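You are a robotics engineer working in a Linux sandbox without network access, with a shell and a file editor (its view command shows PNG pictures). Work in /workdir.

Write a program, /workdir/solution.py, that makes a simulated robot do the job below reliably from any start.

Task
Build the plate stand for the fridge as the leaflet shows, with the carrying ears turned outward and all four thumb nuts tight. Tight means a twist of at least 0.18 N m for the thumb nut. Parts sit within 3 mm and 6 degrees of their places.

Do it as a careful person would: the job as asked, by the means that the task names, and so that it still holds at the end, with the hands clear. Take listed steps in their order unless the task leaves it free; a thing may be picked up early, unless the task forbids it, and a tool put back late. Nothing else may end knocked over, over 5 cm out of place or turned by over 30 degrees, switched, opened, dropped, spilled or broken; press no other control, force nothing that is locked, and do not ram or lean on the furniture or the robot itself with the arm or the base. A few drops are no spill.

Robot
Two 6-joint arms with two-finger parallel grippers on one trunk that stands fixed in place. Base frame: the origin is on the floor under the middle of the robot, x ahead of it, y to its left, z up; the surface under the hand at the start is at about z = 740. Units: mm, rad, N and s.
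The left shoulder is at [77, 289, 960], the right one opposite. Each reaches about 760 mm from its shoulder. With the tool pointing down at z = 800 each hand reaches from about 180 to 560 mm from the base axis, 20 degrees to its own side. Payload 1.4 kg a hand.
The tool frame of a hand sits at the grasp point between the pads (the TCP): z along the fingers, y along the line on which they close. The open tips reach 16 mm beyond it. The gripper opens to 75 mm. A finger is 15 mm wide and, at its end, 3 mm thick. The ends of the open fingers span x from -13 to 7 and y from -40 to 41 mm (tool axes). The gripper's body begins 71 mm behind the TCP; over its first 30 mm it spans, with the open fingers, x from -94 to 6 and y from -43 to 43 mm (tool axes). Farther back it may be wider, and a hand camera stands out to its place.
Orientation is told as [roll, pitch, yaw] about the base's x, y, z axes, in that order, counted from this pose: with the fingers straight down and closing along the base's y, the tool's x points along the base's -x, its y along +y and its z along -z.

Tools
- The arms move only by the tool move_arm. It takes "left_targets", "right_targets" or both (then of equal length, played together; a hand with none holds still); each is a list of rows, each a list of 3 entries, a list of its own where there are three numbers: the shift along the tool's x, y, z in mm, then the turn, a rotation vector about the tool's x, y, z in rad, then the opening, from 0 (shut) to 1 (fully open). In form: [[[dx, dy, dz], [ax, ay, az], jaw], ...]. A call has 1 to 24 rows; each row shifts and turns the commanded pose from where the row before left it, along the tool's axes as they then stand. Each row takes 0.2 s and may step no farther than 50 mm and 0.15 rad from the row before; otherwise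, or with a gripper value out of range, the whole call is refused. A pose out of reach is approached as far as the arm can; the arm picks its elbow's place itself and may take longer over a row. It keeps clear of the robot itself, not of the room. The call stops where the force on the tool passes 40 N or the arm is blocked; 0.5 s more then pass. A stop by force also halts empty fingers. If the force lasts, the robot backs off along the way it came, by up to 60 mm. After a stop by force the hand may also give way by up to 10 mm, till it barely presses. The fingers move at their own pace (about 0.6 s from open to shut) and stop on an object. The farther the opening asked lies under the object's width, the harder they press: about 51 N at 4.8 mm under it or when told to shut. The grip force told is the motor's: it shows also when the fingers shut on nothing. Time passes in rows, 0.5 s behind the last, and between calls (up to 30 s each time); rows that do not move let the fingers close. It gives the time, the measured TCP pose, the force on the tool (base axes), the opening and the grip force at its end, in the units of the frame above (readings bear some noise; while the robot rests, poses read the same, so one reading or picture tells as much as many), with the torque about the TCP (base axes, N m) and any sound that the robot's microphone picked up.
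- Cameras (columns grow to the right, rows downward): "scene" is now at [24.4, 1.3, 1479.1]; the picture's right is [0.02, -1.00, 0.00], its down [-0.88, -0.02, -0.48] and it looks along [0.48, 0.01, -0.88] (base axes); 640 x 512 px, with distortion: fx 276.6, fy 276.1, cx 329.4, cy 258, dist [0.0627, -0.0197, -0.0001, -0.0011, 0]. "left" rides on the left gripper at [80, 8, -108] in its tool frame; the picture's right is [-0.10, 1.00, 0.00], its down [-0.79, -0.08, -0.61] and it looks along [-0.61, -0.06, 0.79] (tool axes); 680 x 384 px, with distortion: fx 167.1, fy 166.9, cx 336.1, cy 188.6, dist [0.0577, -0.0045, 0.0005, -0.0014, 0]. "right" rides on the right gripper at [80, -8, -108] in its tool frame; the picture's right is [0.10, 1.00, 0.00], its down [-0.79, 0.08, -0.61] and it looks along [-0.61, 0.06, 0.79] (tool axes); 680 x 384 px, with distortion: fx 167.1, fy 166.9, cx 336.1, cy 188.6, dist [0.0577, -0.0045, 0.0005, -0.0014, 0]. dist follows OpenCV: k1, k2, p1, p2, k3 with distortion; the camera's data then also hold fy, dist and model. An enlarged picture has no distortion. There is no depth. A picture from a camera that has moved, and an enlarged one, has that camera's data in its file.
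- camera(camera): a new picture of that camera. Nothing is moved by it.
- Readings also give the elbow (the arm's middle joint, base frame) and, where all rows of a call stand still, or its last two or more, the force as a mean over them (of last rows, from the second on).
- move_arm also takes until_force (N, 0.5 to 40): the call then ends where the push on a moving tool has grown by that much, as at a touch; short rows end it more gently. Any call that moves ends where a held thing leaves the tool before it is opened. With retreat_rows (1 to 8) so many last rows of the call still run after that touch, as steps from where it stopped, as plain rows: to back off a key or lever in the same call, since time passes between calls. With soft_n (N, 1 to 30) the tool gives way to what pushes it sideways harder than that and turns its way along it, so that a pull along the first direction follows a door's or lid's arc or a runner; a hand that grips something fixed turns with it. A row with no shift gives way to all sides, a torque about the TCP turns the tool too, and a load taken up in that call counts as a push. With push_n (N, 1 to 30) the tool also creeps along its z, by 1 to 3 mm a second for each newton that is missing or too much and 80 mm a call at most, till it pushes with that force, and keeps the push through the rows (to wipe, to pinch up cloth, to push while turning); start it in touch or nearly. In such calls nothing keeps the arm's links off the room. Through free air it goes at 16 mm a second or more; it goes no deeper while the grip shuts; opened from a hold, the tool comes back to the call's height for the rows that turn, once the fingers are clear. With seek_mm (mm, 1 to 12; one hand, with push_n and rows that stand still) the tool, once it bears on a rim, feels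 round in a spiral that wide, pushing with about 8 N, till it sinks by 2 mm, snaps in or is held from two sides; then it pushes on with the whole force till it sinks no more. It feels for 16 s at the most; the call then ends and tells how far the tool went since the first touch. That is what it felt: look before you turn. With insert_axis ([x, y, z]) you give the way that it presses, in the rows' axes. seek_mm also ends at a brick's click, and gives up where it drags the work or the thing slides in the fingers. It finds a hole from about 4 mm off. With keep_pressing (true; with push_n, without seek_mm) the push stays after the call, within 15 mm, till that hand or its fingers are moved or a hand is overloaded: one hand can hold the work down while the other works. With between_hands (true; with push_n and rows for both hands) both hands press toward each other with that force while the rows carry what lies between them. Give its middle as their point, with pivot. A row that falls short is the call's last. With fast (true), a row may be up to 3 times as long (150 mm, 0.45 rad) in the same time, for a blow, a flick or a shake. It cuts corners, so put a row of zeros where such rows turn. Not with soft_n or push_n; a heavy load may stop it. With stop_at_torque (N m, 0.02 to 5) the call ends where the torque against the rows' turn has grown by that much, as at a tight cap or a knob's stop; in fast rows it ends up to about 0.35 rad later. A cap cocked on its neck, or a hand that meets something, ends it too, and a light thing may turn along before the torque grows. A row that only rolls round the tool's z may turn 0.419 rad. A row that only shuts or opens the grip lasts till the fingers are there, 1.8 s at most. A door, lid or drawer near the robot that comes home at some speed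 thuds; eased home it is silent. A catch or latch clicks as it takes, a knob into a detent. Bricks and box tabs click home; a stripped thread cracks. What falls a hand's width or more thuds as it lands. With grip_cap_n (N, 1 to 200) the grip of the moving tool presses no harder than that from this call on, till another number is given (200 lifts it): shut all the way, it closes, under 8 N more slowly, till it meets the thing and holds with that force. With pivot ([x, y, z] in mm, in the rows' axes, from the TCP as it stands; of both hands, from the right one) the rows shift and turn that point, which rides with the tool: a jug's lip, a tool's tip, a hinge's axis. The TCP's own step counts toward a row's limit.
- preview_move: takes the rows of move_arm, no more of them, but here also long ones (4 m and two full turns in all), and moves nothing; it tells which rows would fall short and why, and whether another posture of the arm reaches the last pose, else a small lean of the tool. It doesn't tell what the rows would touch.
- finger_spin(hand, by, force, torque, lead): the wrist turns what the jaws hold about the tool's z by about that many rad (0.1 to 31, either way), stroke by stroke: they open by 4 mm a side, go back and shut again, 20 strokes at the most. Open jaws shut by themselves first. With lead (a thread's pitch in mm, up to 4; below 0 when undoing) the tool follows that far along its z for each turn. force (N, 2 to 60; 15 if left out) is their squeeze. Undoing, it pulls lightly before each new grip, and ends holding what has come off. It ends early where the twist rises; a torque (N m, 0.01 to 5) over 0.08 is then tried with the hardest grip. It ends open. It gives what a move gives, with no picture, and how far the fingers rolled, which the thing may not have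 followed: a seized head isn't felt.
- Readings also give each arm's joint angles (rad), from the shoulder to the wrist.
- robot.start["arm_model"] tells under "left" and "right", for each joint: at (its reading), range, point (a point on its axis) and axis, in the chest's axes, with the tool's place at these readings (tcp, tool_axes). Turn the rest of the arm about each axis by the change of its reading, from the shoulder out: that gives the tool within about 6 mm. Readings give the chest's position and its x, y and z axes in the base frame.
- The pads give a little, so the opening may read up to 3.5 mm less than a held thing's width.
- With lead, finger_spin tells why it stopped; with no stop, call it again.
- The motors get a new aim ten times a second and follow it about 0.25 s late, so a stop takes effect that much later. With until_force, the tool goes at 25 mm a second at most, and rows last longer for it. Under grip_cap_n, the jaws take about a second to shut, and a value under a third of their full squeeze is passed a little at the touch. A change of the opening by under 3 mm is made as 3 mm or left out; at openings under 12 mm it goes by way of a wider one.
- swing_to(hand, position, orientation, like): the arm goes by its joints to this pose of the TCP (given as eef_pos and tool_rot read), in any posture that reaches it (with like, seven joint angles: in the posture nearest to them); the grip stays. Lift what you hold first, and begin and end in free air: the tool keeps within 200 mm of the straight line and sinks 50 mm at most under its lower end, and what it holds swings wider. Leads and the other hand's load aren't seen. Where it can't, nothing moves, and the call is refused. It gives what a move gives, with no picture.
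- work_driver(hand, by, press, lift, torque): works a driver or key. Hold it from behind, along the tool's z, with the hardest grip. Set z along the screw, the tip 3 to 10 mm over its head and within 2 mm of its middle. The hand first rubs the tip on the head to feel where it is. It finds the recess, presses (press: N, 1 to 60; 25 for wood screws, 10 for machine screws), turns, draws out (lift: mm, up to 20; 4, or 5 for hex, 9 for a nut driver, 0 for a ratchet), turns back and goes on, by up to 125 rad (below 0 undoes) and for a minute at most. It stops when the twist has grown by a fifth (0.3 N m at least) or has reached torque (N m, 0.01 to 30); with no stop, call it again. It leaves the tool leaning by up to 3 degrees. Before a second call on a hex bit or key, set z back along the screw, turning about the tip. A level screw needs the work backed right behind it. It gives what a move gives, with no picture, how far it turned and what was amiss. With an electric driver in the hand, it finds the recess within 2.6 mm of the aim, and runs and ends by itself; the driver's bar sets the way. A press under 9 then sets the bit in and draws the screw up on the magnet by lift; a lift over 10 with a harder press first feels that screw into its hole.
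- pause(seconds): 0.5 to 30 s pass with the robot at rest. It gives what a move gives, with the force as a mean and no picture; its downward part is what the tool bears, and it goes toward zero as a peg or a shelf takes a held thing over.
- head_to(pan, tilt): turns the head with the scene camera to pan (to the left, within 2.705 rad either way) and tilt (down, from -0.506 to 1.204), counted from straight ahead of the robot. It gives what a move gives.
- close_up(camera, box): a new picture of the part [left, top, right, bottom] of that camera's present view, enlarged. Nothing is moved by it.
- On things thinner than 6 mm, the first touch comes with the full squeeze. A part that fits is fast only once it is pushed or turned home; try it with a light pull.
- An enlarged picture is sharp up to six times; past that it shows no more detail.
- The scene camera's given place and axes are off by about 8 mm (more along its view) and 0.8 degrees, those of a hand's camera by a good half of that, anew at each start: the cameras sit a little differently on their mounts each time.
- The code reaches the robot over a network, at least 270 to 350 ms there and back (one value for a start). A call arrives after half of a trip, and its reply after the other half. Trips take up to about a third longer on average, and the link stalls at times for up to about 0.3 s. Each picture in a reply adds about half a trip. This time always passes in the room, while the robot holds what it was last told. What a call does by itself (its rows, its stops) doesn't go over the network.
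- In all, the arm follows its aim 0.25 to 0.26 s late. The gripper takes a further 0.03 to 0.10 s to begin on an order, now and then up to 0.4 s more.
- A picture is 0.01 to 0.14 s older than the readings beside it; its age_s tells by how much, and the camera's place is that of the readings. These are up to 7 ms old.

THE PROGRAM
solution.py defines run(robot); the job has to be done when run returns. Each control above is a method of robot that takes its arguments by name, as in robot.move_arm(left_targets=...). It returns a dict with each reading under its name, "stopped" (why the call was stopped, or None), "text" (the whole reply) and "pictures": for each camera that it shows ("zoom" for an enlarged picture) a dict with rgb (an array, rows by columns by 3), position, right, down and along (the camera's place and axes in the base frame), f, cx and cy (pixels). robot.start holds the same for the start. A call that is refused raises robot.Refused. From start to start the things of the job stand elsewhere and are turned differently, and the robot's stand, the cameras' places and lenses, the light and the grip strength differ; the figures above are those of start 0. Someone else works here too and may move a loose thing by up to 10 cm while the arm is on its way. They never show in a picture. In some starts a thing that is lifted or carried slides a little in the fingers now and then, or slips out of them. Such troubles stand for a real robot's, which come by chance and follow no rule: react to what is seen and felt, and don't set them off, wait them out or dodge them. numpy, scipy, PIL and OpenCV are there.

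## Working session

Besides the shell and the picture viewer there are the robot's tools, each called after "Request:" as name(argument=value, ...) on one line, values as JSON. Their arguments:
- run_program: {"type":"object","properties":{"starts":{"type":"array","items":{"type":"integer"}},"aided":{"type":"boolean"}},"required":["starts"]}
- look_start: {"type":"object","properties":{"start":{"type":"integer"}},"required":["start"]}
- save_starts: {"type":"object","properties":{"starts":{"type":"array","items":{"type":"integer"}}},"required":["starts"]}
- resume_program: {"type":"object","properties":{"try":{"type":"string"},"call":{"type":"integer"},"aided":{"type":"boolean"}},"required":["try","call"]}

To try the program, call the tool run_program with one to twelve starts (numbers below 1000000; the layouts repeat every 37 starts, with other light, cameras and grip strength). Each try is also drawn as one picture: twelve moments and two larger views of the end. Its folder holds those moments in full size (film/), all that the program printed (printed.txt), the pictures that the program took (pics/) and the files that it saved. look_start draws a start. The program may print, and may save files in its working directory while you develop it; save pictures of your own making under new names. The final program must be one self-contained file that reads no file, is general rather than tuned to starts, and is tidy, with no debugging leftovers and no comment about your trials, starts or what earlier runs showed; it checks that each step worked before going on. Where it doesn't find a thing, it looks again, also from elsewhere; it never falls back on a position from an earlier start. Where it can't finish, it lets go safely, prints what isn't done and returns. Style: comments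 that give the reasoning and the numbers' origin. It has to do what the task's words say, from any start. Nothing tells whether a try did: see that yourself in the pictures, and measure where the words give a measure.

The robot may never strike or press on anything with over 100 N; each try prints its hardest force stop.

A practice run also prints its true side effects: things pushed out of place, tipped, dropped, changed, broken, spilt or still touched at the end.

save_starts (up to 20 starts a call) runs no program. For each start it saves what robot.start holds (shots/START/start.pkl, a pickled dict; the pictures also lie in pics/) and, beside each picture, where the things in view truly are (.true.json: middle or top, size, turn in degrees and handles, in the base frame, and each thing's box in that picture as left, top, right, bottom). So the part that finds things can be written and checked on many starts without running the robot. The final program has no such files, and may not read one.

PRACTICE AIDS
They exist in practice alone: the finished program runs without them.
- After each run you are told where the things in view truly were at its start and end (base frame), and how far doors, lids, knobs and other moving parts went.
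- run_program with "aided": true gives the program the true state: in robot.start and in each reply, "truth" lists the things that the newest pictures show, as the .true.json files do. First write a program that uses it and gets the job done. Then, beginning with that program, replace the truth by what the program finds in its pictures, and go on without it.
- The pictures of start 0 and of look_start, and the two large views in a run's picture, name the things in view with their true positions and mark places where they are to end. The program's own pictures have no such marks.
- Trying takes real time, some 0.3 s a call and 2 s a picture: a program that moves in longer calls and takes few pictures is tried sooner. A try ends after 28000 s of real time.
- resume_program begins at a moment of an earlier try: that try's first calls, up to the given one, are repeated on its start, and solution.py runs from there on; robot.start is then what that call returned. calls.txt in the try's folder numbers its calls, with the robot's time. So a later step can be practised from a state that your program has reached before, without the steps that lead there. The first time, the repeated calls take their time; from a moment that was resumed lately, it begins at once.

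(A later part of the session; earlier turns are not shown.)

Request:
run_program(starts=[0,1,2,3,4,5,6,7,8,9], aided=true)

```text
start 0: the program ran to its end; ended at 13 s after 9 calls; force stops 0; side effects: none; picture: runs/004_start0/film.png
truly, at the start (base frame, mm): plate stand base middle [407.0, -39.0, 836.0], turned -90.0 degrees; plate ring middle [320.0, -292.0, 755.0], turned -95.0 degrees; plate bar middle [404.0, 295.0, 762.0], turned -84.0 degrees; plate bar middle [458.0, 301.0, 762.0], turned -84.0 degrees; plate bar middle [512.0, 306.0, 762.0], turned -84.0 degrees; plate bar middle [635.0, 358.0, 754.0], turned 70.0 degrees; carrying ear middle [302.0, 352.0, 764.0], turned -120.0 degrees; carrying ear middle [309.0, 187.0, 764.0], turned -62.0 degrees; short sleeve middle [610.0, -200.0, 769.0], turned 52.0 degrees; long sleeve middle [535.0, -253.0, 787.0], turned -93.0 degrees; short sleeve middle [521.0, -180.0, 748.0], turned -5.0 degrees; long sleeve middle [532.0, -307.0, 787.0], turned -93.0 degrees; short sleeve middle [645.0, -364.0, 769.0], turned -12.0 degrees; long sleeve middle [529.0, -361.0, 787.0], turned -93.0 degrees; short sleeve middle [489.0, -418.0, 777.0], turned 34.0 degrees; long sleeve middle [526.0, -415.0, 787.0], turned -93.0 degrees
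truly, at the end (base frame, mm): plate stand base middle [407.0, -39.0, 836.0], turned -90.0 degrees; plate ring middle [320.0, -292.0, 755.0], turned -95.0 degrees; plate bar middle [404.0, 295.0, 762.0], turned -84.0 degrees; plate bar middle [458.0, 301.0, 762.0], turned -84.0 degrees; plate bar middle [512.0, 306.0, 762.0], turned -84.0 degrees; plate bar middle [635.0, 358.0, 754.0], turned 70.0 degrees; carrying ear middle [302.0, 352.0, 764.0], turned -120.0 degrees; carrying ear middle [309.0, 187.0, 764.0], turned -62.0 degrees; short sleeve middle [610.0, -200.0, 769.0], turned 52.0 degrees; long sleeve middle [535.0, -253.0, 787.0], turned -93.0 degrees; short sleeve middle [521.0, -180.0, 748.0], turned -5.0 degrees; long sleeve middle [532.0, -307.0, 787.0], turned -93.0 degrees; short sleeve middle [645.0, -364.0, 769.0], turned -12.0 degrees; long sleeve middle [529.0, -361.0, 787.0], turned -93.0 degrees; short sleeve middle [489.0, -418.0, 777.0], turned 34.0 degrees; long sleeve middle [526.0, -415.0, 787.0], turned -93.0 degrees
 0.0, 959.9]
chest axes: [[1.0, 0.0, 0.0], [0.0, 1.0, 0.0], [0.0, 0.0, 1.0]]
head pan, tilt: [0.002, 1.031] [] 17.405441999435425
20.634845733642578
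765.4 24.404457807540894
765.4 27.58158278465271
765.4 31.621959686279297
[{'name': 'plate stand base', 'centre': [407.0, -39.0, 836.0], 'size': [270.0, 150.0, 192.0], 'yaw': -90.0, 'tilt': 0, 'foot_top_z': [740.0, 932.0]}, {'name': 'plate ring', 'centre': [320.0, -292.0, 755.0], 'size': [120.0, 120.0, 14.0], 'yaw': -95.0, 'tilt': 0, 'foot_top_z': [748.0, 762.0]}, {'name': 'plate bar', 'centre': [404.0, 295.0, 762.0], 'size': [270.0, 24.0, 12.0], 'yaw': -84.0, 'tilt': 0, 'foot_top_z': [756.0, 768.0]}, {'name': 'plate bar', 'centre': [458.0, 301.0, 762.0], 'size': [270.0, 24.0, 12.0], 'yaw': -84.0, 'tilt': 0, 'foot_top_z': [756.0, 768.0]}, {'name': 'plate bar', 'centre': [512.0, 306.0, 762.0], 'size': [270.0, 24.0, 12.0], 'yaw': -84.0, 'tilt': 0, 'foot_top_z': [756.0, 768.0]}, {'name': 'plate bar', 'centre': [635.0, 358.0, 754.0], 'size': [270.0, 24.0, 12.0], 'yaw': 70.0, 'tilt': 3, 'foot_top_z': [740.0, 768.0]}, {'name': 'carrying ear', 'centre': [302.0, 352.0, 764.0], 'size': [114.0, 44.0, 16.0], 'yaw': -120.0, 'tilt': 0, 'foot_top_z': [756.0, 772.0]}, {'name': 'carrying ear', 'centre': [309.0, 187.0, 764.0], 'size': [114.0, 44.0, 16.0], 'yaw': -62.0, 'tilt': 0, 'foot_top_z': [756.0, 772.0]}, {'name': 'short sleeve', 'centre': [610.0, -200.0, 769.0], 'size': [18.0, 18.0, 58.0], 'yaw': 52.0, 'tilt': 0, 'foot_top_z': [740.0, 798.0]}, {'name': 'long sleeve', 'centre': [535.0, -253.0, 787.0], 'size': [18.0, 18.0, 78.0], 'yaw': -93.0, 'tilt': 0, 'foot_top_z': [748.0, 826.0]}, {'name': 'short sleeve', 'centre': [521.0, -180.0, 748.0], 'size': [18.0, 18.0, 58.0], 'yaw': -5.0, 'tilt': 90, 'foot_top_z': [737.0, 760.0]}, {'name': 'long sleeve', 'centre': [532.0, -307.0, 787.0], 'size': [18.0, 18.0, 78.0], 'yaw': -93.0, 'tilt': 0, 'foot_top_z': [748.0, 826.0]}, {'name': 'short sleeve',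 'centre': [645.0, -364.0, 769.0], 'size': [18.0, 18.0, 58.0], 'yaw': -12.0, 'tilt': 0, 'foot_top_z': [740.0, 798.0]}, {'name': 'long sleeve', 'centre': [529.0, -361.0, 787.0], 'size': [18.0, 18.0, 78.0], 'yaw': -93.0, 'tilt': 0, 'foot_top_z': [748.0, 826.0]}, {'name': 'short sleeve', 'centre': [489.0, -418.0, 777.0], 'size': [18.0, 18.0, 58.0], 'yaw': 34.0, 'tilt': 0, 'foot_top_z': [748.0, 806.0]}, {'name': 'long sleeve', 'centre': [526.0, -415.0, 787.0], 'size': [18.0, 18.0, 78.0], 'yaw': -93.0, 'tilt': 0, 'foot_top_z': [748.0, 826.0]}]

start 1: the program ran to its end; ended at 12 s after 9 calls; force stops 0; side effects: none; picture: runs/004_start1/film.png
truly, at the start (base frame, mm): plate stand base middle [445.0, -89.0, 836.0], turned -165.0 degrees; plate ring middle [355.0, -400.0, 755.0], turned -90.0 degrees; plate bar middle [435.0, 251.0, 762.0], turned -87.0 degrees; plate bar middle [489.0, 254.0, 762.0], turned -87.0 degrees; plate bar middle [542.0, 256.0, 762.0], turned -87.0 degrees; plate bar middle [596.0, 258.0, 762.0], turned -87.0 degrees; carrying ear middle [345.0, 320.0, 764.0], turned -88.0 degrees; carrying ear middle [349.0, 113.0, 759.0], turned 132.0 degrees; short sleeve middle [679.0, -357.0, 769.0], turned 36.0 degrees; long sleeve middle [585.0, -299.0, 787.0], turned -90.0 degrees; short sleeve middle [669.0, -271.0, 769.0], turned -123.0 degrees; long sleeve middle [585.0, -353.0, 787.0], turned -90.0 degrees; short sleeve middle [636.0, -379.0, 769.0], turned -162.0 degrees; long sleeve middle [585.0, -407.0, 787.0], turned -90.0 degrees; short sleeve middle [532.0, -441.0, 777.0], turned -174.0 degrees; long sleeve middle [585.0, -461.0, 787.0], turned -90.0 degrees
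truly, at the end (base frame, mm): plate stand base middle [445.0, -89.0, 836.0], turned -165.0 degrees; plate ring middle [355.0, -400.0, 755.0], turned -90.0 degrees; plate bar middle [435.0, 251.0, 762.0], turned -87.0 degrees; plate bar middle [489.0, 254.0, 762.0], turned -87.0 degrees; plate bar middle [542.0, 256.0, 762.0], turned -87.0 degrees; plate bar middle [596.0, 258.0, 762.0], turned -87.0 degrees; carrying ear middle [345.0, 320.0, 764.0], turned -88.0 degrees; carrying ear middle [349.0, 113.0, 759.0], turned 132.0 degrees; short sleeve middle [679.0, -357.0, 769.0], turned 36.0 degrees; long sleeve middle [585.0, -299.0, 787.0], turned -90.0 degrees; short sleeve middle [669.0, -271.0, 769.0], turned -123.0 degrees; long sleeve middle [585.0, -353.0, 787.0], turned -90.0 degrees; short sleeve middle [636.0, -379.0, 769.0], turned -162.0 degrees; long sleeve middle [585.0, -407.0, 787.0], turned -90.0 degrees; short sleeve middle [532.0, -441.0, 777.0], turned -174.0 degrees; long sleeve middle [585.0, -461.0, 787.0], turned -90.0 degrees
, 960.2]
chest axes: [[1.0, 0.0, 0.0], [0.0, 1.0, 0.0], [0.0, 0.0, 1.0]]
head pan, tilt: [0.0, 1.031] [] 16.997335195541382
20.330455541610718
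765.8 23.39987826347351
766.6 26.618462324142456
766.2 29.617428302764893
[{'name': 'plate stand base', 'centre': [445.0, -89.0, 836.0], 'size': [270.0, 150.0, 192.0], 'yaw': -165.0, 'tilt': 0, 'foot_top_z': [740.0, 932.0]}, {'name': 'plate ring', 'centre': [355.0, -400.0, 755.0], 'size': [120.0, 120.0, 14.0], 'yaw': -90.0, 'tilt': 0, 'foot_top_z': [748.0, 762.0]}, {'name': 'plate bar', 'centre': [435.0, 251.0, 762.0], 'size': [270.0, 24.0, 12.0], 'yaw': -87.0, 'tilt': 0, 'foot_top_z': [756.0, 768.0]}, {'name': 'plate bar', 'centre': [489.0, 254.0, 762.0], 'size': [270.0, 24.0, 12.0], 'yaw': -87.0, 'tilt': 0, 'foot_top_z': [756.0, 768.0]}, {'name': 'plate bar', 'centre': [542.0, 256.0, 762.0], 'size': [270.0, 24.0, 12.0], 'yaw': -87.0, 'tilt': 0, 'foot_top_z': [756.0, 768.0]}, {'name': 'plate bar', 'centre': [596.0, 258.0, 762.0], 'size': [270.0, 24.0, 12.0], 'yaw': -87.0, 'tilt': 0, 'foot_top_z': [756.0, 768.0]}, {'name': 'carrying ear', 'centre': [345.0, 320.0, 764.0], 'size': [114.0, 44.0, 16.0], 'yaw': -88.0, 'tilt': 0, 'foot_top_z': [756.0, 772.0]}, {'name': 'carrying ear', 'centre': [349.0, 113.0, 759.0], 'size': [114.0, 44.0, 16.0], 'yaw': 132.0, 'tilt': 11, 'foot_top_z': [740.0, 777.0]}, {'name': 'short sleeve', 'centre': [679.0, -357.0, 769.0], 'size': [18.0, 18.0, 58.0], 'yaw': 36.0, 'tilt': 0, 'foot_top_z': [740.0, 798.0]}, {'name': 'long sleeve', 'centre': [585.0, -299.0, 787.0], 'size': [18.0, 18.0, 78.0], 'yaw': -90.0, 'tilt': 0, 'foot_top_z': [748.0, 826.0]}, {'name': 'short sleeve', 'centre': [669.0, -271.0, 769.0], 'size': [18.0, 18.0, 58.0], 'yaw': -123.0, 'tilt': 0, 'foot_top_z': [740.0, 798.0]}, {'name': 'long sleeve', 'centre': [585.0, -353.0, 787.0], 'size': [18.0, 18.0, 78.0], 'yaw': -90.0, 'tilt': 0, 'foot_top_z': [748.0, 826.0]}, {'name': 'short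 sleeve', 'centre': [636.0, -379.0, 769.0], 'size': [18.0, 18.0, 58.0], 'yaw': -162.0, 'tilt': 0, 'foot_top_z': [740.0, 798.0]}, {'name': 'long sleeve', 'centre': [585.0, -407.0, 787.0], 'size': [18.0, 18.0, 78.0], 'yaw': -90.0, 'tilt': 0, 'foot_top_z': [748.0, 826.0]}, {'name': 'short sleeve', 'centre': [532.0, -441.0, 777.0], 'size': [18.0, 18.0, 58.0], 'yaw': -174.0, 'tilt': 0, 'foot_top_z': [748.0, 806.0]}, {'name': 'long sleeve', 'centre': [585.0, -461.0, 787.0], 'size': [18.0, 18.0, 78.0], 'yaw': -90.0, 'tilt': 0, 'foot_top_z': [748.0, 826.0]}]

start 2: the program ran to its end; ended at 12 s after 9 calls; force stops 0; side effects: none; picture: runs/004_start2/film.png
truly, at the start (base frame, mm): plate stand base middle [444.0, 104.0, 836.0], turned -166.0 degrees; plate ring middle [278.0, -230.0, 755.0], turned -1.0 degrees; plate bar middle [403.0, 446.0, 762.0], turned -78.0 degrees; plate bar middle [456.0, 457.0, 762.0], turned -78.0 degrees; plate bar middle [509.0, 468.0, 762.0], turned -78.0 degrees; plate bar middle [562.0, 479.0, 762.0], turned -78.0 degrees; carrying ear middle [291.0, 448.0, 762.0], turned -126.0 degrees; carrying ear middle [333.0, 292.0, 756.0], turned -11.0 degrees; short sleeve middle [577.0, -28.0, 769.0], turned 37.0 degrees; long sleeve middle [535.0, -99.0, 787.0], turned -90.0 degrees; short sleeve middle [647.0, -157.0, 769.0], turned -152.0 degrees; long sleeve middle [535.0, -153.0, 787.0], turned -90.0 degrees; short sleeve middle [715.0, -127.0, 769.0], turned 153.0 degrees; long sleeve middle [535.0, -207.0, 787.0], turned -90.0 degrees; short sleeve middle [652.0, -203.0, 769.0], turned -15.0 degrees; long sleeve middle [535.0, -261.0, 787.0], turned -90.0 degrees
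truly, at the end (base frame, mm): plate stand base middle [444.0, 104.0, 836.0], turned -166.0 degrees; plate ring middle [278.0, -230.0, 755.0], turned -1.0 degrees; plate bar middle [403.0, 446.0, 762.0], turned -78.0 degrees; plate bar middle [456.0, 457.0, 762.0], turned -78.0 degrees; plate bar middle [509.0, 468.0, 762.0], turned -78.0 degrees; plate bar middle [562.0, 479.0, 762.0], turned -78.0 degrees; carrying ear middle [291.0, 448.0, 762.0], turned -126.0 degrees; carrying ear middle [333.0, 292.0, 756.0], turned -11.0 degrees; short sleeve middle [577.0, -28.0, 769.0], turned 37.0 degrees; long sleeve middle [535.0, -99.0, 787.0], turned -90.0 degrees; short sleeve middle [647.0, -157.0, 769.0], turned -152.0 degrees; long sleeve middle [535.0, -153.0, 787.0], turned -90.0 degrees; short sleeve middle [715.0, -127.0, 769.0], turned 153.0 degrees; long sleeve middle [535.0, -207.0, 787.0], turned -90.0 degrees; short sleeve middle [652.0, -203.0, 769.0], turned -15.0 degrees; long sleeve middle [535.0, -261.0, 787.0], turned -90.0 degrees
.1, 0.1, 960.1]
chest axes: [[1.0, 0.0, 0.0], [0.0, 1.0, 0.0], [0.0, 0.0, 1.0]]
head pan, tilt: [0.0, 1.03] [] 16.321297645568848
19.25660276412964
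766.0 21.984351634979248
765.7 25.265310049057007
765.7 28.77860403060913
[{'name': 'plate stand base', 'centre': [444.0, 104.0, 836.0], 'size': [270.0, 150.0, 192.0], 'yaw': -166.0, 'tilt': 0, 'foot_top_z': [740.0, 932.0]}, {'name': 'plate ring', 'centre': [278.0, -230.0, 755.0], 'size': [120.0, 120.0, 14.0], 'yaw': -1.0, 'tilt': 0, 'foot_top_z': [748.0, 762.0]}, {'name': 'plate bar', 'centre': [403.0, 446.0, 762.0], 'size': [270.0, 24.0, 12.0], 'yaw': -78.0, 'tilt': 0, 'foot_top_z': [756.0, 768.0]}, {'name': 'plate bar', 'centre': [456.0, 457.0, 762.0], 'size': [270.0, 24.0, 12.0], 'yaw': -78.0, 'tilt': 0, 'foot_top_z': [756.0, 768.0]}, {'name': 'plate bar', 'centre': [509.0, 468.0, 762.0], 'size': [270.0, 24.0, 12.0], 'yaw': -78.0, 'tilt': 0, 'foot_top_z': [756.0, 768.0]}, {'name': 'plate bar', 'centre': [562.0, 479.0, 762.0], 'size': [270.0, 24.0, 12.0], 'yaw': -78.0, 'tilt': 0, 'foot_top_z': [756.0, 768.0]}, {'name': 'carrying ear', 'centre': [291.0, 448.0, 762.0], 'size': [114.0, 44.0, 16.0], 'yaw': -126.0, 'tilt': 7, 'foot_top_z': [748.0, 777.0]}, {'name': 'carrying ear', 'centre': [333.0, 292.0, 756.0], 'size': [114.0, 44.0, 16.0], 'yaw': -11.0, 'tilt': 0, 'foot_top_z': [748.0, 764.0]}, {'name': 'short sleeve', 'centre': [577.0, -28.0, 769.0], 'size': [18.0, 18.0, 58.0], 'yaw': 37.0, 'tilt': 0, 'foot_top_z': [740.0, 798.0]}, {'name': 'long sleeve', 'centre': [535.0, -99.0, 787.0], 'size': [18.0, 18.0, 78.0], 'yaw': -90.0, 'tilt': 0, 'foot_top_z': [748.0, 826.0]}, {'name': 'short sleeve', 'centre': [647.0, -157.0, 769.0], 'size': [18.0, 18.0, 58.0], 'yaw': -152.0, 'tilt': 0, 'foot_top_z': [740.0, 798.0]}, {'name': 'long sleeve', 'centre': [535.0, -153.0, 787.0], 'size': [18.0, 18.0, 78.0], 'yaw': -90.0, 'tilt': 0, 'foot_top_z': [748.0, 826.0]}, {'name': 'short sleeve',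 'centre': [715.0, -127.0, 769.0], 'size': [18.0, 18.0, 58.0], 'yaw': 153.0, 'tilt': 0, 'foot_top_z': [740.0, 798.0]}, {'name': 'long sleeve', 'centre': [535.0, -207.0, 787.0], 'size': [18.0, 18.0, 78.0], 'yaw': -90.0, 'tilt': 0, 'foot_top_z': [748.0, 826.0]}, {'name': 'short sleeve', 'centre': [652.0, -203.0, 769.0], 'size': [18.0, 18.0, 58.0], 'yaw': -15.0, 'tilt': 0, 'foot_top_z': [740.0, 798.0]}, {'name': 'long sleeve', 'centre': [535.0, -261.0, 787.0], 'size': [18.0, 18.0, 78.0], 'yaw': -90.0, 'tilt': 0, 'foot_top_z': [748.0, 826.0]}]

start 3: the program ran to its end; ended at 12 s after 9 calls; force stops 0; side effects: none; picture: runs/004_start3/film.png
truly, at the start (base frame, mm): plate stand base middle [437.0, -23.0, 836.0], turned 155.0 degrees; plate ring middle [305.0, -350.0, 755.0], turned -90.0 degrees; plate bar middle [353.0, 266.0, 762.0], turned -90.0 degrees; plate bar middle [407.0, 266.0, 762.0], turned -90.0 degrees; plate bar middle [611.0, 343.0, 746.0], turned 78.0 degrees; plate bar middle [515.0, 266.0, 762.0], turned -90.0 degrees; carrying ear middle [265.0, 348.0, 761.0], turned 3.0 degrees; carrying ear middle [256.0, 248.0, 762.0], turned 107.0 degrees; short sleeve middle [561.0, -185.0, 769.0], turned 65.0 degrees; long sleeve middle [535.0, -249.0, 787.0], turned -90.0 degrees; short sleeve middle [609.0, -294.0, 769.0], turned 133.0 degrees; long sleeve middle [535.0, -303.0, 787.0], turned -90.0 degrees; short sleeve middle [495.0, -396.0, 777.0], turned 121.0 degrees; long sleeve middle [535.0, -357.0, 787.0], turned -90.0 degrees; short sleeve middle [618.0, -386.0, 769.0], turned -101.0 degrees; long sleeve middle [535.0, -411.0, 787.0], turned -90.0 degrees
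truly, at the end (base frame, mm): plate stand base middle [437.0, -23.0, 836.0], turned 155.0 degrees; plate ring middle [305.0, -350.0, 755.0], turned -90.0 degrees; plate bar middle [353.0, 266.0, 762.0], turned -90.0 degrees; plate bar middle [407.0, 266.0, 762.0], turned -90.0 degrees; plate bar middle [611.0, 343.0, 746.0], turned 78.0 degrees; plate bar middle [515.0, 266.0, 762.0], turned -90.0 degrees; carrying ear middle [265.0, 348.0, 761.0], turned 3.0 degrees; carrying ear middle [256.0, 248.0, 762.0], turned 107.0 degrees; short sleeve middle [561.0, -185.0, 769.0], turned 65.0 degrees; long sleeve middle [535.0, -249.0, 787.0], turned -90.0 degrees; short sleeve middle [609.0, -294.0, 769.0], turned 133.0 degrees; long sleeve middle [535.0, -303.0, 787.0], turned -90.0 degrees; short sleeve middle [495.0, -396.0, 777.0], turned 121.0 degrees; long sleeve middle [535.0, -357.0, 787.0], turned -90.0 degrees; short sleeve middle [618.0, -386.0, 769.0], turned -101.0 degrees; long sleeve middle [535.0, -411.0, 787.0], turned -90.0 degrees
 -0.0, 960.1]
chest axes: [[1.0, 0.0, 0.0], [0.0, 1.0, 0.0], [0.0, 0.0, 1.0]]
head pan, tilt: [-0.002, 1.028] [] 16.12180519104004
20.102490186691284
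766.0 23.33985662460327
766.0 26.66260004043579
766.0 29.755483388900757
[{'name': 'plate stand base', 'centre': [437.0, -23.0, 836.0], 'size': [270.0, 150.0, 192.0], 'yaw': 155.0, 'tilt': 0, 'foot_top_z': [740.0, 932.0]}, {'name': 'plate ring', 'centre': [305.0, -350.0, 755.0], 'size': [120.0, 120.0, 14.0], 'yaw': -90.0, 'tilt': 0, 'foot_top_z': [748.0, 762.0]}, {'name': 'plate bar', 'centre': [353.0, 266.0, 762.0], 'size': [270.0, 24.0, 12.0], 'yaw': -90.0, 'tilt': 0, 'foot_top_z': [756.0, 768.0]}, {'name': 'plate bar', 'centre': [407.0, 266.0, 762.0], 'size': [270.0, 24.0, 12.0], 'yaw': -90.0, 'tilt': 0, 'foot_top_z': [756.0, 768.0]}, {'name': 'plate bar', 'centre': [611.0, 343.0, 746.0], 'size': [270.0, 24.0, 12.0], 'yaw': 78.0, 'tilt': 0, 'foot_top_z': [740.0, 752.0]}, {'name': 'plate bar', 'centre': [515.0, 266.0, 762.0], 'size': [270.0, 24.0, 12.0], 'yaw': -90.0, 'tilt': 0, 'foot_top_z': [756.0, 768.0]}, {'name': 'carrying ear', 'centre': [265.0, 348.0, 761.0], 'size': [114.0, 44.0, 16.0], 'yaw': 3.0, 'tilt': 13, 'foot_top_z': [748.0, 774.0]}, {'name': 'carrying ear', 'centre': [256.0, 248.0, 762.0], 'size': [114.0, 44.0, 16.0], 'yaw': 107.0, 'tilt': 6, 'foot_top_z': [747.0, 776.0]}, {'name': 'short sleeve', 'centre': [561.0, -185.0, 769.0], 'size': [18.0, 18.0, 58.0], 'yaw': 65.0, 'tilt': 0, 'foot_top_z': [740.0, 798.0]}, {'name': 'long sleeve', 'centre': [535.0, -249.0, 787.0], 'size': [18.0, 18.0, 78.0], 'yaw': -90.0, 'tilt': 0, 'foot_top_z': [748.0, 826.0]}, {'name': 'short sleeve', 'centre': [609.0, -294.0, 769.0], 'size': [18.0, 18.0, 58.0], 'yaw': 133.0, 'tilt': 0, 'foot_top_z': [740.0, 798.0]}, {'name': 'long sleeve', 'centre': [535.0, -303.0, 787.0], 'size': [18.0, 18.0, 78.0], 'yaw': -90.0, 'tilt': 0, 'foot_top_z': [748.0, 826.0]}, {'name': 'short sleeve',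 'centre': [495.0, -396.0, 777.0], 'size': [18.0, 18.0, 58.0], 'yaw': 121.0, 'tilt': 0, 'foot_top_z': [748.0, 806.0]}, {'name': 'long sleeve', 'centre': [535.0, -357.0, 787.0], 'size': [18.0, 18.0, 78.0], 'yaw': -90.0, 'tilt': 0, 'foot_top_z': [748.0, 826.0]}, {'name': 'short sleeve', 'centre': [618.0, -386.0, 769.0], 'size': [18.0, 18.0, 58.0], 'yaw': -101.0, 'tilt': 0, 'foot_top_z': [740.0, 798.0]}, {'name': 'long sleeve', 'centre': [535.0, -411.0, 787.0], 'size': [18.0, 18.0, 78.0], 'yaw': -90.0, 'tilt': 0, 'foot_top_z': [748.0, 826.0]}]

start 4: the program ran to its end; ended at 13 s after 9 calls; force stops 0; side effects: none; picture: runs/004_start4/film.png
truly, at the start (base frame, mm): plate stand base middle [463.0, -53.0, 836.0], turned 155.0 degrees; plate ring middle [300.0, -479.0, 755.0], turned -152.0 degrees; plate bar middle [401.0, 236.0, 762.0], turned -90.0 degrees; plate bar middle [455.0, 236.0, 762.0], turned -90.0 degrees; plate bar middle [509.0, 236.0, 762.0], turned -90.0 degrees; plate bar middle [645.0, 274.0, 754.0], turned -117.0 degrees; carrying ear middle [314.0, 308.0, 764.0], turned -90.0 degrees; carrying ear middle [311.0, 167.0, 764.0], turned -17.0 degrees; short sleeve middle [578.0, -279.0, 769.0], turned 45.0 degrees; long sleeve middle [535.0, -299.0, 787.0], turned -90.0 degrees; short sleeve middle [600.0, -236.0, 769.0], turned -63.0 degrees; long sleeve middle [535.0, -353.0, 787.0], turned -90.0 degrees; short sleeve middle [471.0, -427.0, 777.0], turned 127.0 degrees; long sleeve middle [535.0, -407.0, 787.0], turned -90.0 degrees; short sleeve middle [475.0, -461.0, 777.0], turned -90.0 degrees; long sleeve middle [535.0, -461.0, 787.0], turned -90.0 degrees
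truly, at the end (base frame, mm): plate stand base middle [463.0, -53.0, 836.0], turned 155.0 degrees; plate ring middle [300.0, -479.0, 755.0], turned -152.0 degrees; plate bar middle [401.0, 236.0, 762.0], turned -90.0 degrees; plate bar middle [455.0, 236.0, 762.0], turned -90.0 degrees; plate bar middle [509.0, 236.0, 762.0], turned -90.0 degrees; plate bar middle [645.0, 274.0, 754.0], turned -117.0 degrees; carrying ear middle [314.0, 308.0, 764.0], turned -90.0 degrees; carrying ear middle [311.0, 167.0, 764.0], turned -17.0 degrees; short sleeve middle [578.0, -279.0, 769.0], turned 45.0 degrees; long sleeve middle [535.0, -299.0, 787.0], turned -90.0 degrees; short sleeve middle [600.0, -236.0, 769.0], turned -63.0 degrees; long sleeve middle [535.0, -353.0, 787.0], turned -90.0 degrees; short sleeve middle [471.0, -427.0, 777.0], turned 127.0 degrees; long sleeve middle [535.0, -407.0, 787.0], turned -90.0 degrees; short sleeve middle [475.0, -461.0, 777.0], turned -90.0 degrees; long sleeve middle [535.0, -461.0, 787.0], turned -90.0 degrees
1, 0.0, 960.0]
chest axes: [[1.0, 0.0, 0.0], [0.0, 1.0, 0.0], [0.0, 0.0, 1.0]]
head pan, tilt: [0.0, 1.031] [] 13.66330075263977
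16.37710452079773
765.6 19.125638723373413
765.8 21.46612310409546
765.6 23.90567636489868
[{'name': 'plate stand base', 'centre': [463.0, -53.0, 836.0], 'size': [270.0, 150.0, 192.0], 'yaw': 155.0, 'tilt': 0, 'foot_top_z': [740.0, 932.0]}, {'name': 'plate ring', 'centre': [300.0, -479.0, 755.0], 'size': [120.0, 120.0, 14.0], 'yaw': -152.0, 'tilt': 0, 'foot_top_z': [748.0, 762.0]}, {'name': 'plate bar', 'centre': [401.0, 236.0, 762.0], 'size': [270.0, 24.0, 12.0], 'yaw': -90.0, 'tilt': 0, 'foot_top_z': [756.0, 768.0]}, {'name': 'plate bar', 'centre': [455.0, 236.0, 762.0], 'size': [270.0, 24.0, 12.0], 'yaw': -90.0, 'tilt': 0, 'foot_top_z': [756.0, 768.0]}, {'name': 'plate bar', 'centre': [509.0, 236.0, 762.0], 'size': [270.0, 24.0, 12.0], 'yaw': -90.0, 'tilt': 0, 'foot_top_z': [756.0, 768.0]}, {'name': 'plate bar', 'centre': [645.0, 274.0, 754.0], 'size': [270.0, 24.0, 12.0], 'yaw': -117.0, 'tilt': 3, 'foot_top_z': [740.0, 768.0]}, {'name': 'carrying ear', 'centre': [314.0, 308.0, 764.0], 'size': [114.0, 44.0, 16.0], 'yaw': -90.0, 'tilt': 0, 'foot_top_z': [756.0, 772.0]}, {'name': 'carrying ear', 'centre': [311.0, 167.0, 764.0], 'size': [114.0, 44.0, 16.0], 'yaw': -17.0, 'tilt': 0, 'foot_top_z': [756.0, 772.0]}, {'name': 'short sleeve', 'centre': [578.0, -279.0, 769.0], 'size': [18.0, 18.0, 58.0], 'yaw': 45.0, 'tilt': 0, 'foot_top_z': [740.0, 798.0]}, {'name': 'long sleeve', 'centre': [535.0, -299.0, 787.0], 'size': [18.0, 18.0, 78.0], 'yaw': -90.0, 'tilt': 0, 'foot_top_z': [748.0, 826.0]}, {'name': 'short sleeve', 'centre': [600.0, -236.0, 769.0], 'size': [18.0, 18.0, 58.0], 'yaw': -63.0, 'tilt': 0, 'foot_top_z': [740.0, 798.0]}, {'name': 'long sleeve', 'centre': [535.0, -353.0, 787.0], 'size': [18.0, 18.0, 78.0], 'yaw': -90.0, 'tilt': 0, 'foot_top_z': [748.0, 826.0]},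 {'name': 'short sleeve', 'centre': [471.0, -427.0, 777.0], 'size': [18.0, 18.0, 58.0], 'yaw': 127.0, 'tilt': 0, 'foot_top_z': [748.0, 806.0]}, {'name': 'long sleeve', 'centre': [535.0, -407.0, 787.0], 'size': [18.0, 18.0, 78.0], 'yaw': -90.0, 'tilt': 0, 'foot_top_z': [748.0, 826.0]}, {'name': 'short sleeve', 'centre': [475.0, -461.0, 777.0], 'size': [18.0, 18.0, 58.0], 'yaw': -90.0, 'tilt': 0, 'foot_top_z': [748.0, 806.0]}, {'name': 'long sleeve', 'centre': [535.0, -461.0, 787.0], 'size': [18.0, 18.0, 78.0], 'yaw': -90.0, 'tilt': 0, 'foot_top_z': [748.0, 826.0]}]

start 5: the program ran to its end; ended at 13 s after 9 calls; force stops 0; side effects: none; picture: runs/004_start5/film.png
truly, at the start (base frame, mm): plate stand base middle [371.0, -28.0, 836.0], turned -6.0 degrees; plate ring middle [258.0, -422.0, 755.0], turned -44.0 degrees; plate bar middle [321.0, 298.0, 762.0], turned -89.0 degrees; plate bar middle [375.0, 299.0, 762.0], turned -89.0 degrees; plate bar middle [429.0, 300.0, 762.0], turned -89.0 degrees; plate bar middle [522.0, 287.0, 746.0], turned -88.0 degrees; carrying ear middle [234.0, 369.0, 764.0], turned -89.0 degrees; carrying ear middle [236.0, 225.0, 764.0], turned -89.0 degrees; short sleeve middle [530.0, -167.0, 769.0], turned 21.0 degrees; long sleeve middle [480.0, -255.0, 787.0], turned -89.0 degrees; short sleeve middle [478.0, -170.0, 769.0], turned 156.0 degrees; long sleeve middle [481.0, -309.0, 787.0], turned -89.0 degrees; short sleeve middle [636.0, -358.0, 769.0], turned 66.0 degrees; long sleeve middle [482.0, -363.0, 787.0], turned -89.0 degrees; short sleeve middle [571.0, -408.0, 769.0], turned 0.0 degrees; long sleeve middle [483.0, -417.0, 787.0], turned -89.0 degrees
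truly, at the end (base frame, mm): plate stand base middle [371.0, -28.0, 836.0], turned -6.0 degrees; plate ring middle [258.0, -422.0, 755.0], turned -44.0 degrees; plate bar middle [321.0, 298.0, 762.0], turned -89.0 degrees; plate bar middle [375.0, 299.0, 762.0], turned -89.0 degrees; plate bar middle [429.0, 300.0, 762.0], turned -89.0 degrees; plate bar middle [522.0, 287.0, 746.0], turned -88.0 degrees; carrying ear middle [234.0, 369.0, 764.0], turned -89.0 degrees; carrying ear middle [236.0, 225.0, 764.0], turned -89.0 degrees; short sleeve middle [530.0, -167.0, 769.0], turned 21.0 degrees; long sleeve middle [480.0, -255.0, 787.0], turned -89.0 degrees; short sleeve middle [478.0, -170.0, 769.0], turned 156.0 degrees; long sleeve middle [481.0, -309.0, 787.0], turned -89.0 degrees; short sleeve middle [636.0, -358.0, 769.0], turned 66.0 degrees; long sleeve middle [482.0, -363.0, 787.0], turned -89.0 degrees; short sleeve middle [571.0, -408.0, 769.0], turned 0.0 degrees; long sleeve middle [483.0, -417.0, 787.0], turned -89.0 degrees
-0.3, -0.1, 960.0]
chest axes: [[1.0, 0.0, 0.0], [0.0, 1.0, 0.0], [0.0, 0.0, 1.0]]
head pan, tilt: [0.0, 1.03] [] 18.232282876968384
20.846396923065186
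766.0 24.61879277229309
766.0 27.591237545013428
766.0 31.486749172210693
[{'name': 'plate stand base', 'centre': [371.0, -28.0, 836.0], 'size': [270.0, 150.0, 192.0], 'yaw': -6.0, 'tilt': 0, 'foot_top_z': [740.0, 932.0]}, {'name': 'plate ring', 'centre': [258.0, -422.0, 755.0], 'size': [120.0, 120.0, 14.0], 'yaw': -44.0, 'tilt': 0, 'foot_top_z': [748.0, 762.0]}, {'name': 'plate bar', 'centre': [321.0, 298.0, 762.0], 'size': [270.0, 24.0, 12.0], 'yaw': -89.0, 'tilt': 0, 'foot_top_z': [756.0, 768.0]}, {'name': 'plate bar', 'centre': [375.0, 299.0, 762.0], 'size': [270.0, 24.0, 12.0], 'yaw': -89.0, 'tilt': 0, 'foot_top_z': [756.0, 768.0]}, {'name': 'plate bar', 'centre': [429.0, 300.0, 762.0], 'size': [270.0, 24.0, 12.0], 'yaw': -89.0, 'tilt': 0, 'foot_top_z': [756.0, 768.0]}, {'name': 'plate bar', 'centre': [522.0, 287.0, 746.0], 'size': [270.0, 24.0, 12.0], 'yaw': -88.0, 'tilt': 0, 'foot_top_z': [740.0, 752.0]}, {'name': 'carrying ear', 'centre': [234.0, 369.0, 764.0], 'size': [114.0, 44.0, 16.0], 'yaw': -89.0, 'tilt': 0, 'foot_top_z': [756.0, 772.0]}, {'name': 'carrying ear', 'centre': [236.0, 225.0, 764.0], 'size': [114.0, 44.0, 16.0], 'yaw': -89.0, 'tilt': 0, 'foot_top_z': [756.0, 772.0]}, {'name': 'short sleeve', 'centre': [530.0, -167.0, 769.0], 'size': [18.0, 18.0, 58.0], 'yaw': 21.0, 'tilt': 0, 'foot_top_z': [740.0, 798.0]}, {'name': 'long sleeve', 'centre': [480.0, -255.0, 787.0], 'size': [18.0, 18.0, 78.0], 'yaw': -89.0, 'tilt': 0, 'foot_top_z': [748.0, 826.0]}, {'name': 'short sleeve', 'centre': [478.0, -170.0, 769.0], 'size': [18.0, 18.0, 58.0], 'yaw': 156.0, 'tilt': 0, 'foot_top_z': [740.0, 798.0]}, {'name': 'long sleeve', 'centre': [481.0, -309.0, 787.0], 'size': [18.0, 18.0, 78.0], 'yaw': -89.0, 'tilt': 0, 'foot_top_z': [748.0, 826.0]}, {'name': 'short sleeve',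 'centre': [636.0, -358.0, 769.0], 'size': [18.0, 18.0, 58.0], 'yaw': 66.0, 'tilt': 0, 'foot_top_z': [740.0, 798.0]}, {'name': 'long sleeve', 'centre': [482.0, -363.0, 787.0], 'size': [18.0, 18.0, 78.0], 'yaw': -89.0, 'tilt': 0, 'foot_top_z': [748.0, 826.0]}, {'name': 'short sleeve', 'centre': [571.0, -408.0, 769.0], 'size': [18.0, 18.0, 58.0], 'yaw': 0.0, 'tilt': 0, 'foot_top_z': [740.0, 798.0]}, {'name': 'long sleeve', 'centre': [483.0, -417.0, 787.0], 'size': [18.0, 18.0, 78.0], 'yaw': -89.0, 'tilt': 0, 'foot_top_z': [748.0, 826.0]}]

start 6: the program ran to its end; ended at 12 s after 9 calls; force stops 0; side effects: none; picture: runs/004_start6/film.png
truly, at the start (base frame, mm): plate stand base middle [449.0, 116.0, 836.0], turned -116.0 degrees; plate ring middle [305.0, -200.0, 755.0], turned -90.0 degrees; plate bar middle [366.0, 456.0, 762.0], turned -90.0 degrees; plate bar middle [420.0, 457.0, 762.0], turned -90.0 degrees; plate bar middle [474.0, 457.0, 762.0], turned -90.0 degrees; plate bar middle [537.0, 455.0, 762.0], turned 87.0 degrees; carrying ear middle [279.0, 528.0, 764.0], turned -90.0 degrees; carrying ear middle [250.0, 387.0, 763.0], turned 111.0 degrees; short sleeve middle [613.0, -60.0, 769.0], turned -101.0 degrees; long sleeve middle [535.0, -99.0, 787.0], turned -90.0 degrees; short sleeve middle [625.0, -145.0, 769.0], turned 129.0 degrees; long sleeve middle [535.0, -153.0, 787.0], turned -90.0 degrees; short sleeve middle [488.0, -216.0, 777.0], turned -173.0 degrees; long sleeve middle [535.0, -207.0, 787.0], turned -90.0 degrees; short sleeve middle [612.0, -244.0, 769.0], turned 91.0 degrees; long sleeve middle [535.0, -261.0, 787.0], turned -90.0 degrees
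truly, at the end (base frame, mm): plate stand base middle [449.0, 116.0, 836.0], turned -116.0 degrees; plate ring middle [305.0, -200.0, 755.0], turned -90.0 degrees; plate bar middle [366.0, 456.0, 762.0], turned -90.0 degrees; plate bar middle [420.0, 457.0, 762.0], turned -90.0 degrees; plate bar middle [474.0, 457.0, 762.0], turned -90.0 degrees; plate bar middle [537.0, 455.0, 762.0], turned 87.0 degrees; carrying ear middle [279.0, 528.0, 764.0], turned -90.0 degrees; carrying ear middle [250.0, 387.0, 763.0], turned 111.0 degrees; short sleeve middle [613.0, -60.0, 769.0], turned -101.0 degrees; long sleeve middle [535.0, -99.0, 787.0], turned -90.0 degrees; short sleeve middle [625.0, -145.0, 769.0], turned 129.0 degrees; long sleeve middle [535.0, -153.0, 787.0], turned -90.0 degrees; short sleeve middle [488.0, -216.0, 777.0], turned -173.0 degrees; long sleeve middle [535.0, -207.0, 787.0], turned -90.0 degrees; short sleeve middle [612.0, -244.0, 769.0], turned 91.0 degrees; long sleeve middle [535.0, -261.0, 787.0], turned -90.0 degrees
0, 0.0, 960.1]
chest axes: [[1.0, 0.0, 0.0], [0.0, 1.0, 0.0], [0.0, 0.0, 1.0]]
head pan, tilt: [0.0, 1.03] [] 17.96420121192932
20.849742650985718
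765.8 24.157135725021362
765.8 26.88413405418396
765.4 29.966171503067017
[{'name': 'plate stand base', 'centre': [449.0, 116.0, 836.0], 'size': [270.0, 150.0, 192.0], 'yaw': -116.0, 'tilt': 0, 'foot_top_z': [740.0, 932.0]}, {'name': 'plate ring', 'centre': [305.0, -200.0, 755.0], 'size': [120.0, 120.0, 14.0], 'yaw': -90.0, 'tilt': 0, 'foot_top_z': [748.0, 762.0]}, {'name': 'plate bar', 'centre': [366.0, 456.0, 762.0], 'size': [270.0, 24.0, 12.0], 'yaw': -90.0, 'tilt': 0, 'foot_top_z': [756.0, 768.0]}, {'name': 'plate bar', 'centre': [420.0, 457.0, 762.0], 'size': [270.0, 24.0, 12.0], 'yaw': -90.0, 'tilt': 0, 'foot_top_z': [756.0, 768.0]}, {'name': 'plate bar', 'centre': [474.0, 457.0, 762.0], 'size': [270.0, 24.0, 12.0], 'yaw': -90.0, 'tilt': 0, 'foot_top_z': [756.0, 768.0]}, {'name': 'plate bar', 'centre': [537.0, 455.0, 762.0], 'size': [270.0, 24.0, 12.0], 'yaw': 87.0, 'tilt': 0, 'foot_top_z': [756.0, 768.0]}, {'name': 'carrying ear', 'centre': [279.0, 528.0, 764.0], 'size': [114.0, 44.0, 16.0], 'yaw': -90.0, 'tilt': 0, 'foot_top_z': [756.0, 772.0]}, {'name': 'carrying ear', 'centre': [250.0, 387.0, 763.0], 'size': [114.0, 44.0, 16.0], 'yaw': 111.0, 'tilt': 15, 'foot_top_z': [745.0, 782.0]}, {'name': 'short sleeve', 'centre': [613.0, -60.0, 769.0], 'size': [18.0, 18.0, 58.0], 'yaw': -101.0, 'tilt': 0, 'foot_top_z': [740.0, 798.0]}, {'name': 'long sleeve', 'centre': [535.0, -99.0, 787.0], 'size': [18.0, 18.0, 78.0], 'yaw': -90.0, 'tilt': 0, 'foot_top_z': [748.0, 826.0]}, {'name': 'short sleeve', 'centre': [625.0, -145.0, 769.0], 'size': [18.0, 18.0, 58.0], 'yaw': 129.0, 'tilt': 0, 'foot_top_z': [740.0, 798.0]}, {'name': 'long sleeve', 'centre': [535.0, -153.0, 787.0], 'size': [18.0, 18.0, 78.0], 'yaw': -90.0, 'tilt': 0, 'foot_top_z': [748.0, 826.0]}, {'name': 'short sleeve',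 'centre': [488.0, -216.0, 777.0], 'size': [18.0, 18.0, 58.0], 'yaw': -173.0, 'tilt': 0, 'foot_top_z': [748.0, 806.0]}, {'name': 'long sleeve', 'centre': [535.0, -207.0, 787.0], 'size': [18.0, 18.0, 78.0], 'yaw': -90.0, 'tilt': 0, 'foot_top_z': [748.0, 826.0]}, {'name': 'short sleeve', 'centre': [612.0, -244.0, 769.0], 'size': [18.0, 18.0, 58.0], 'yaw': 91.0, 'tilt': 0, 'foot_top_z': [740.0, 798.0]}, {'name': 'long sleeve', 'centre': [535.0, -261.0, 787.0], 'size': [18.0, 18.0, 78.0], 'yaw': -90.0, 'tilt': 0, 'foot_top_z': [748.0, 826.0]}]

start 7: the program ran to its end; ended at 12 s after 9 calls; force stops 0; side effects: none; picture: runs/004_start7/film.png
truly, at the start (base frame, mm): plate stand base middle [490.0, -63.0, 836.0], turned 167.0 degrees; plate ring middle [347.0, -505.0, 754.0], turned -31.0 degrees; plate bar middle [439.0, 233.0, 762.0], turned -95.0 degrees; plate bar middle [493.0, 228.0, 762.0], turned -95.0 degrees; plate bar middle [547.0, 223.0, 762.0], turned -95.0 degrees; plate bar middle [600.0, 218.0, 762.0], turned -95.0 degrees; carrying ear middle [360.0, 313.0, 764.0], turned -95.0 degrees; carrying ear middle [348.0, 156.0, 764.0], turned 113.0 degrees; short sleeve middle [647.0, -325.0, 769.0], turned -124.0 degrees; long sleeve middle [585.0, -299.0, 787.0], turned -90.0 degrees; short sleeve middle [551.0, -320.0, 777.0], turned 166.0 degrees; long sleeve middle [585.0, -353.0, 787.0], turned -90.0 degrees; short sleeve middle [525.0, -407.0, 777.0], turned -90.0 degrees; long sleeve middle [585.0, -407.0, 787.0], turned -90.0 degrees; short sleeve middle [705.0, -420.0, 769.0], turned -72.0 degrees; long sleeve middle [585.0, -461.0, 787.0], turned -90.0 degrees
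truly, at the end (base frame, mm): plate stand base middle [490.0, -63.0, 836.0], turned 167.0 degrees; plate ring middle [347.0, -505.0, 754.0], turned -31.0 degrees; plate bar middle [439.0, 233.0, 762.0], turned -95.0 degrees; plate bar middle [493.0, 228.0, 762.0], turned -95.0 degrees; plate bar middle [547.0, 223.0, 762.0], turned -95.0 degrees; plate bar middle [600.0, 218.0, 762.0], turned -95.0 degrees; carrying ear middle [360.0, 313.0, 764.0], turned -95.0 degrees; carrying ear middle [348.0, 156.0, 764.0], turned 113.0 degrees; short sleeve middle [647.0, -325.0, 769.0], turned -124.0 degrees; long sleeve middle [585.0, -299.0, 787.0], turned -90.0 degrees; short sleeve middle [551.0, -320.0, 777.0], turned 166.0 degrees; long sleeve middle [585.0, -353.0, 787.0], turned -90.0 degrees; short sleeve middle [525.0, -407.0, 777.0], turned -90.0 degrees; long sleeve middle [585.0, -407.0, 787.0], turned -90.0 degrees; short sleeve middle [705.0, -420.0, 769.0], turned -72.0 degrees; long sleeve middle [585.0, -461.0, 787.0], turned -90.0 degrees
0, 959.9]
chest axes: [[1.0, 0.0, 0.0], [0.0, 1.0, 0.0], [0.0, 0.0, 1.0]]
head pan, tilt: [-0.002, 1.031] [] 16.677892446517944
19.766660928726196
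765.4 22.835938453674316
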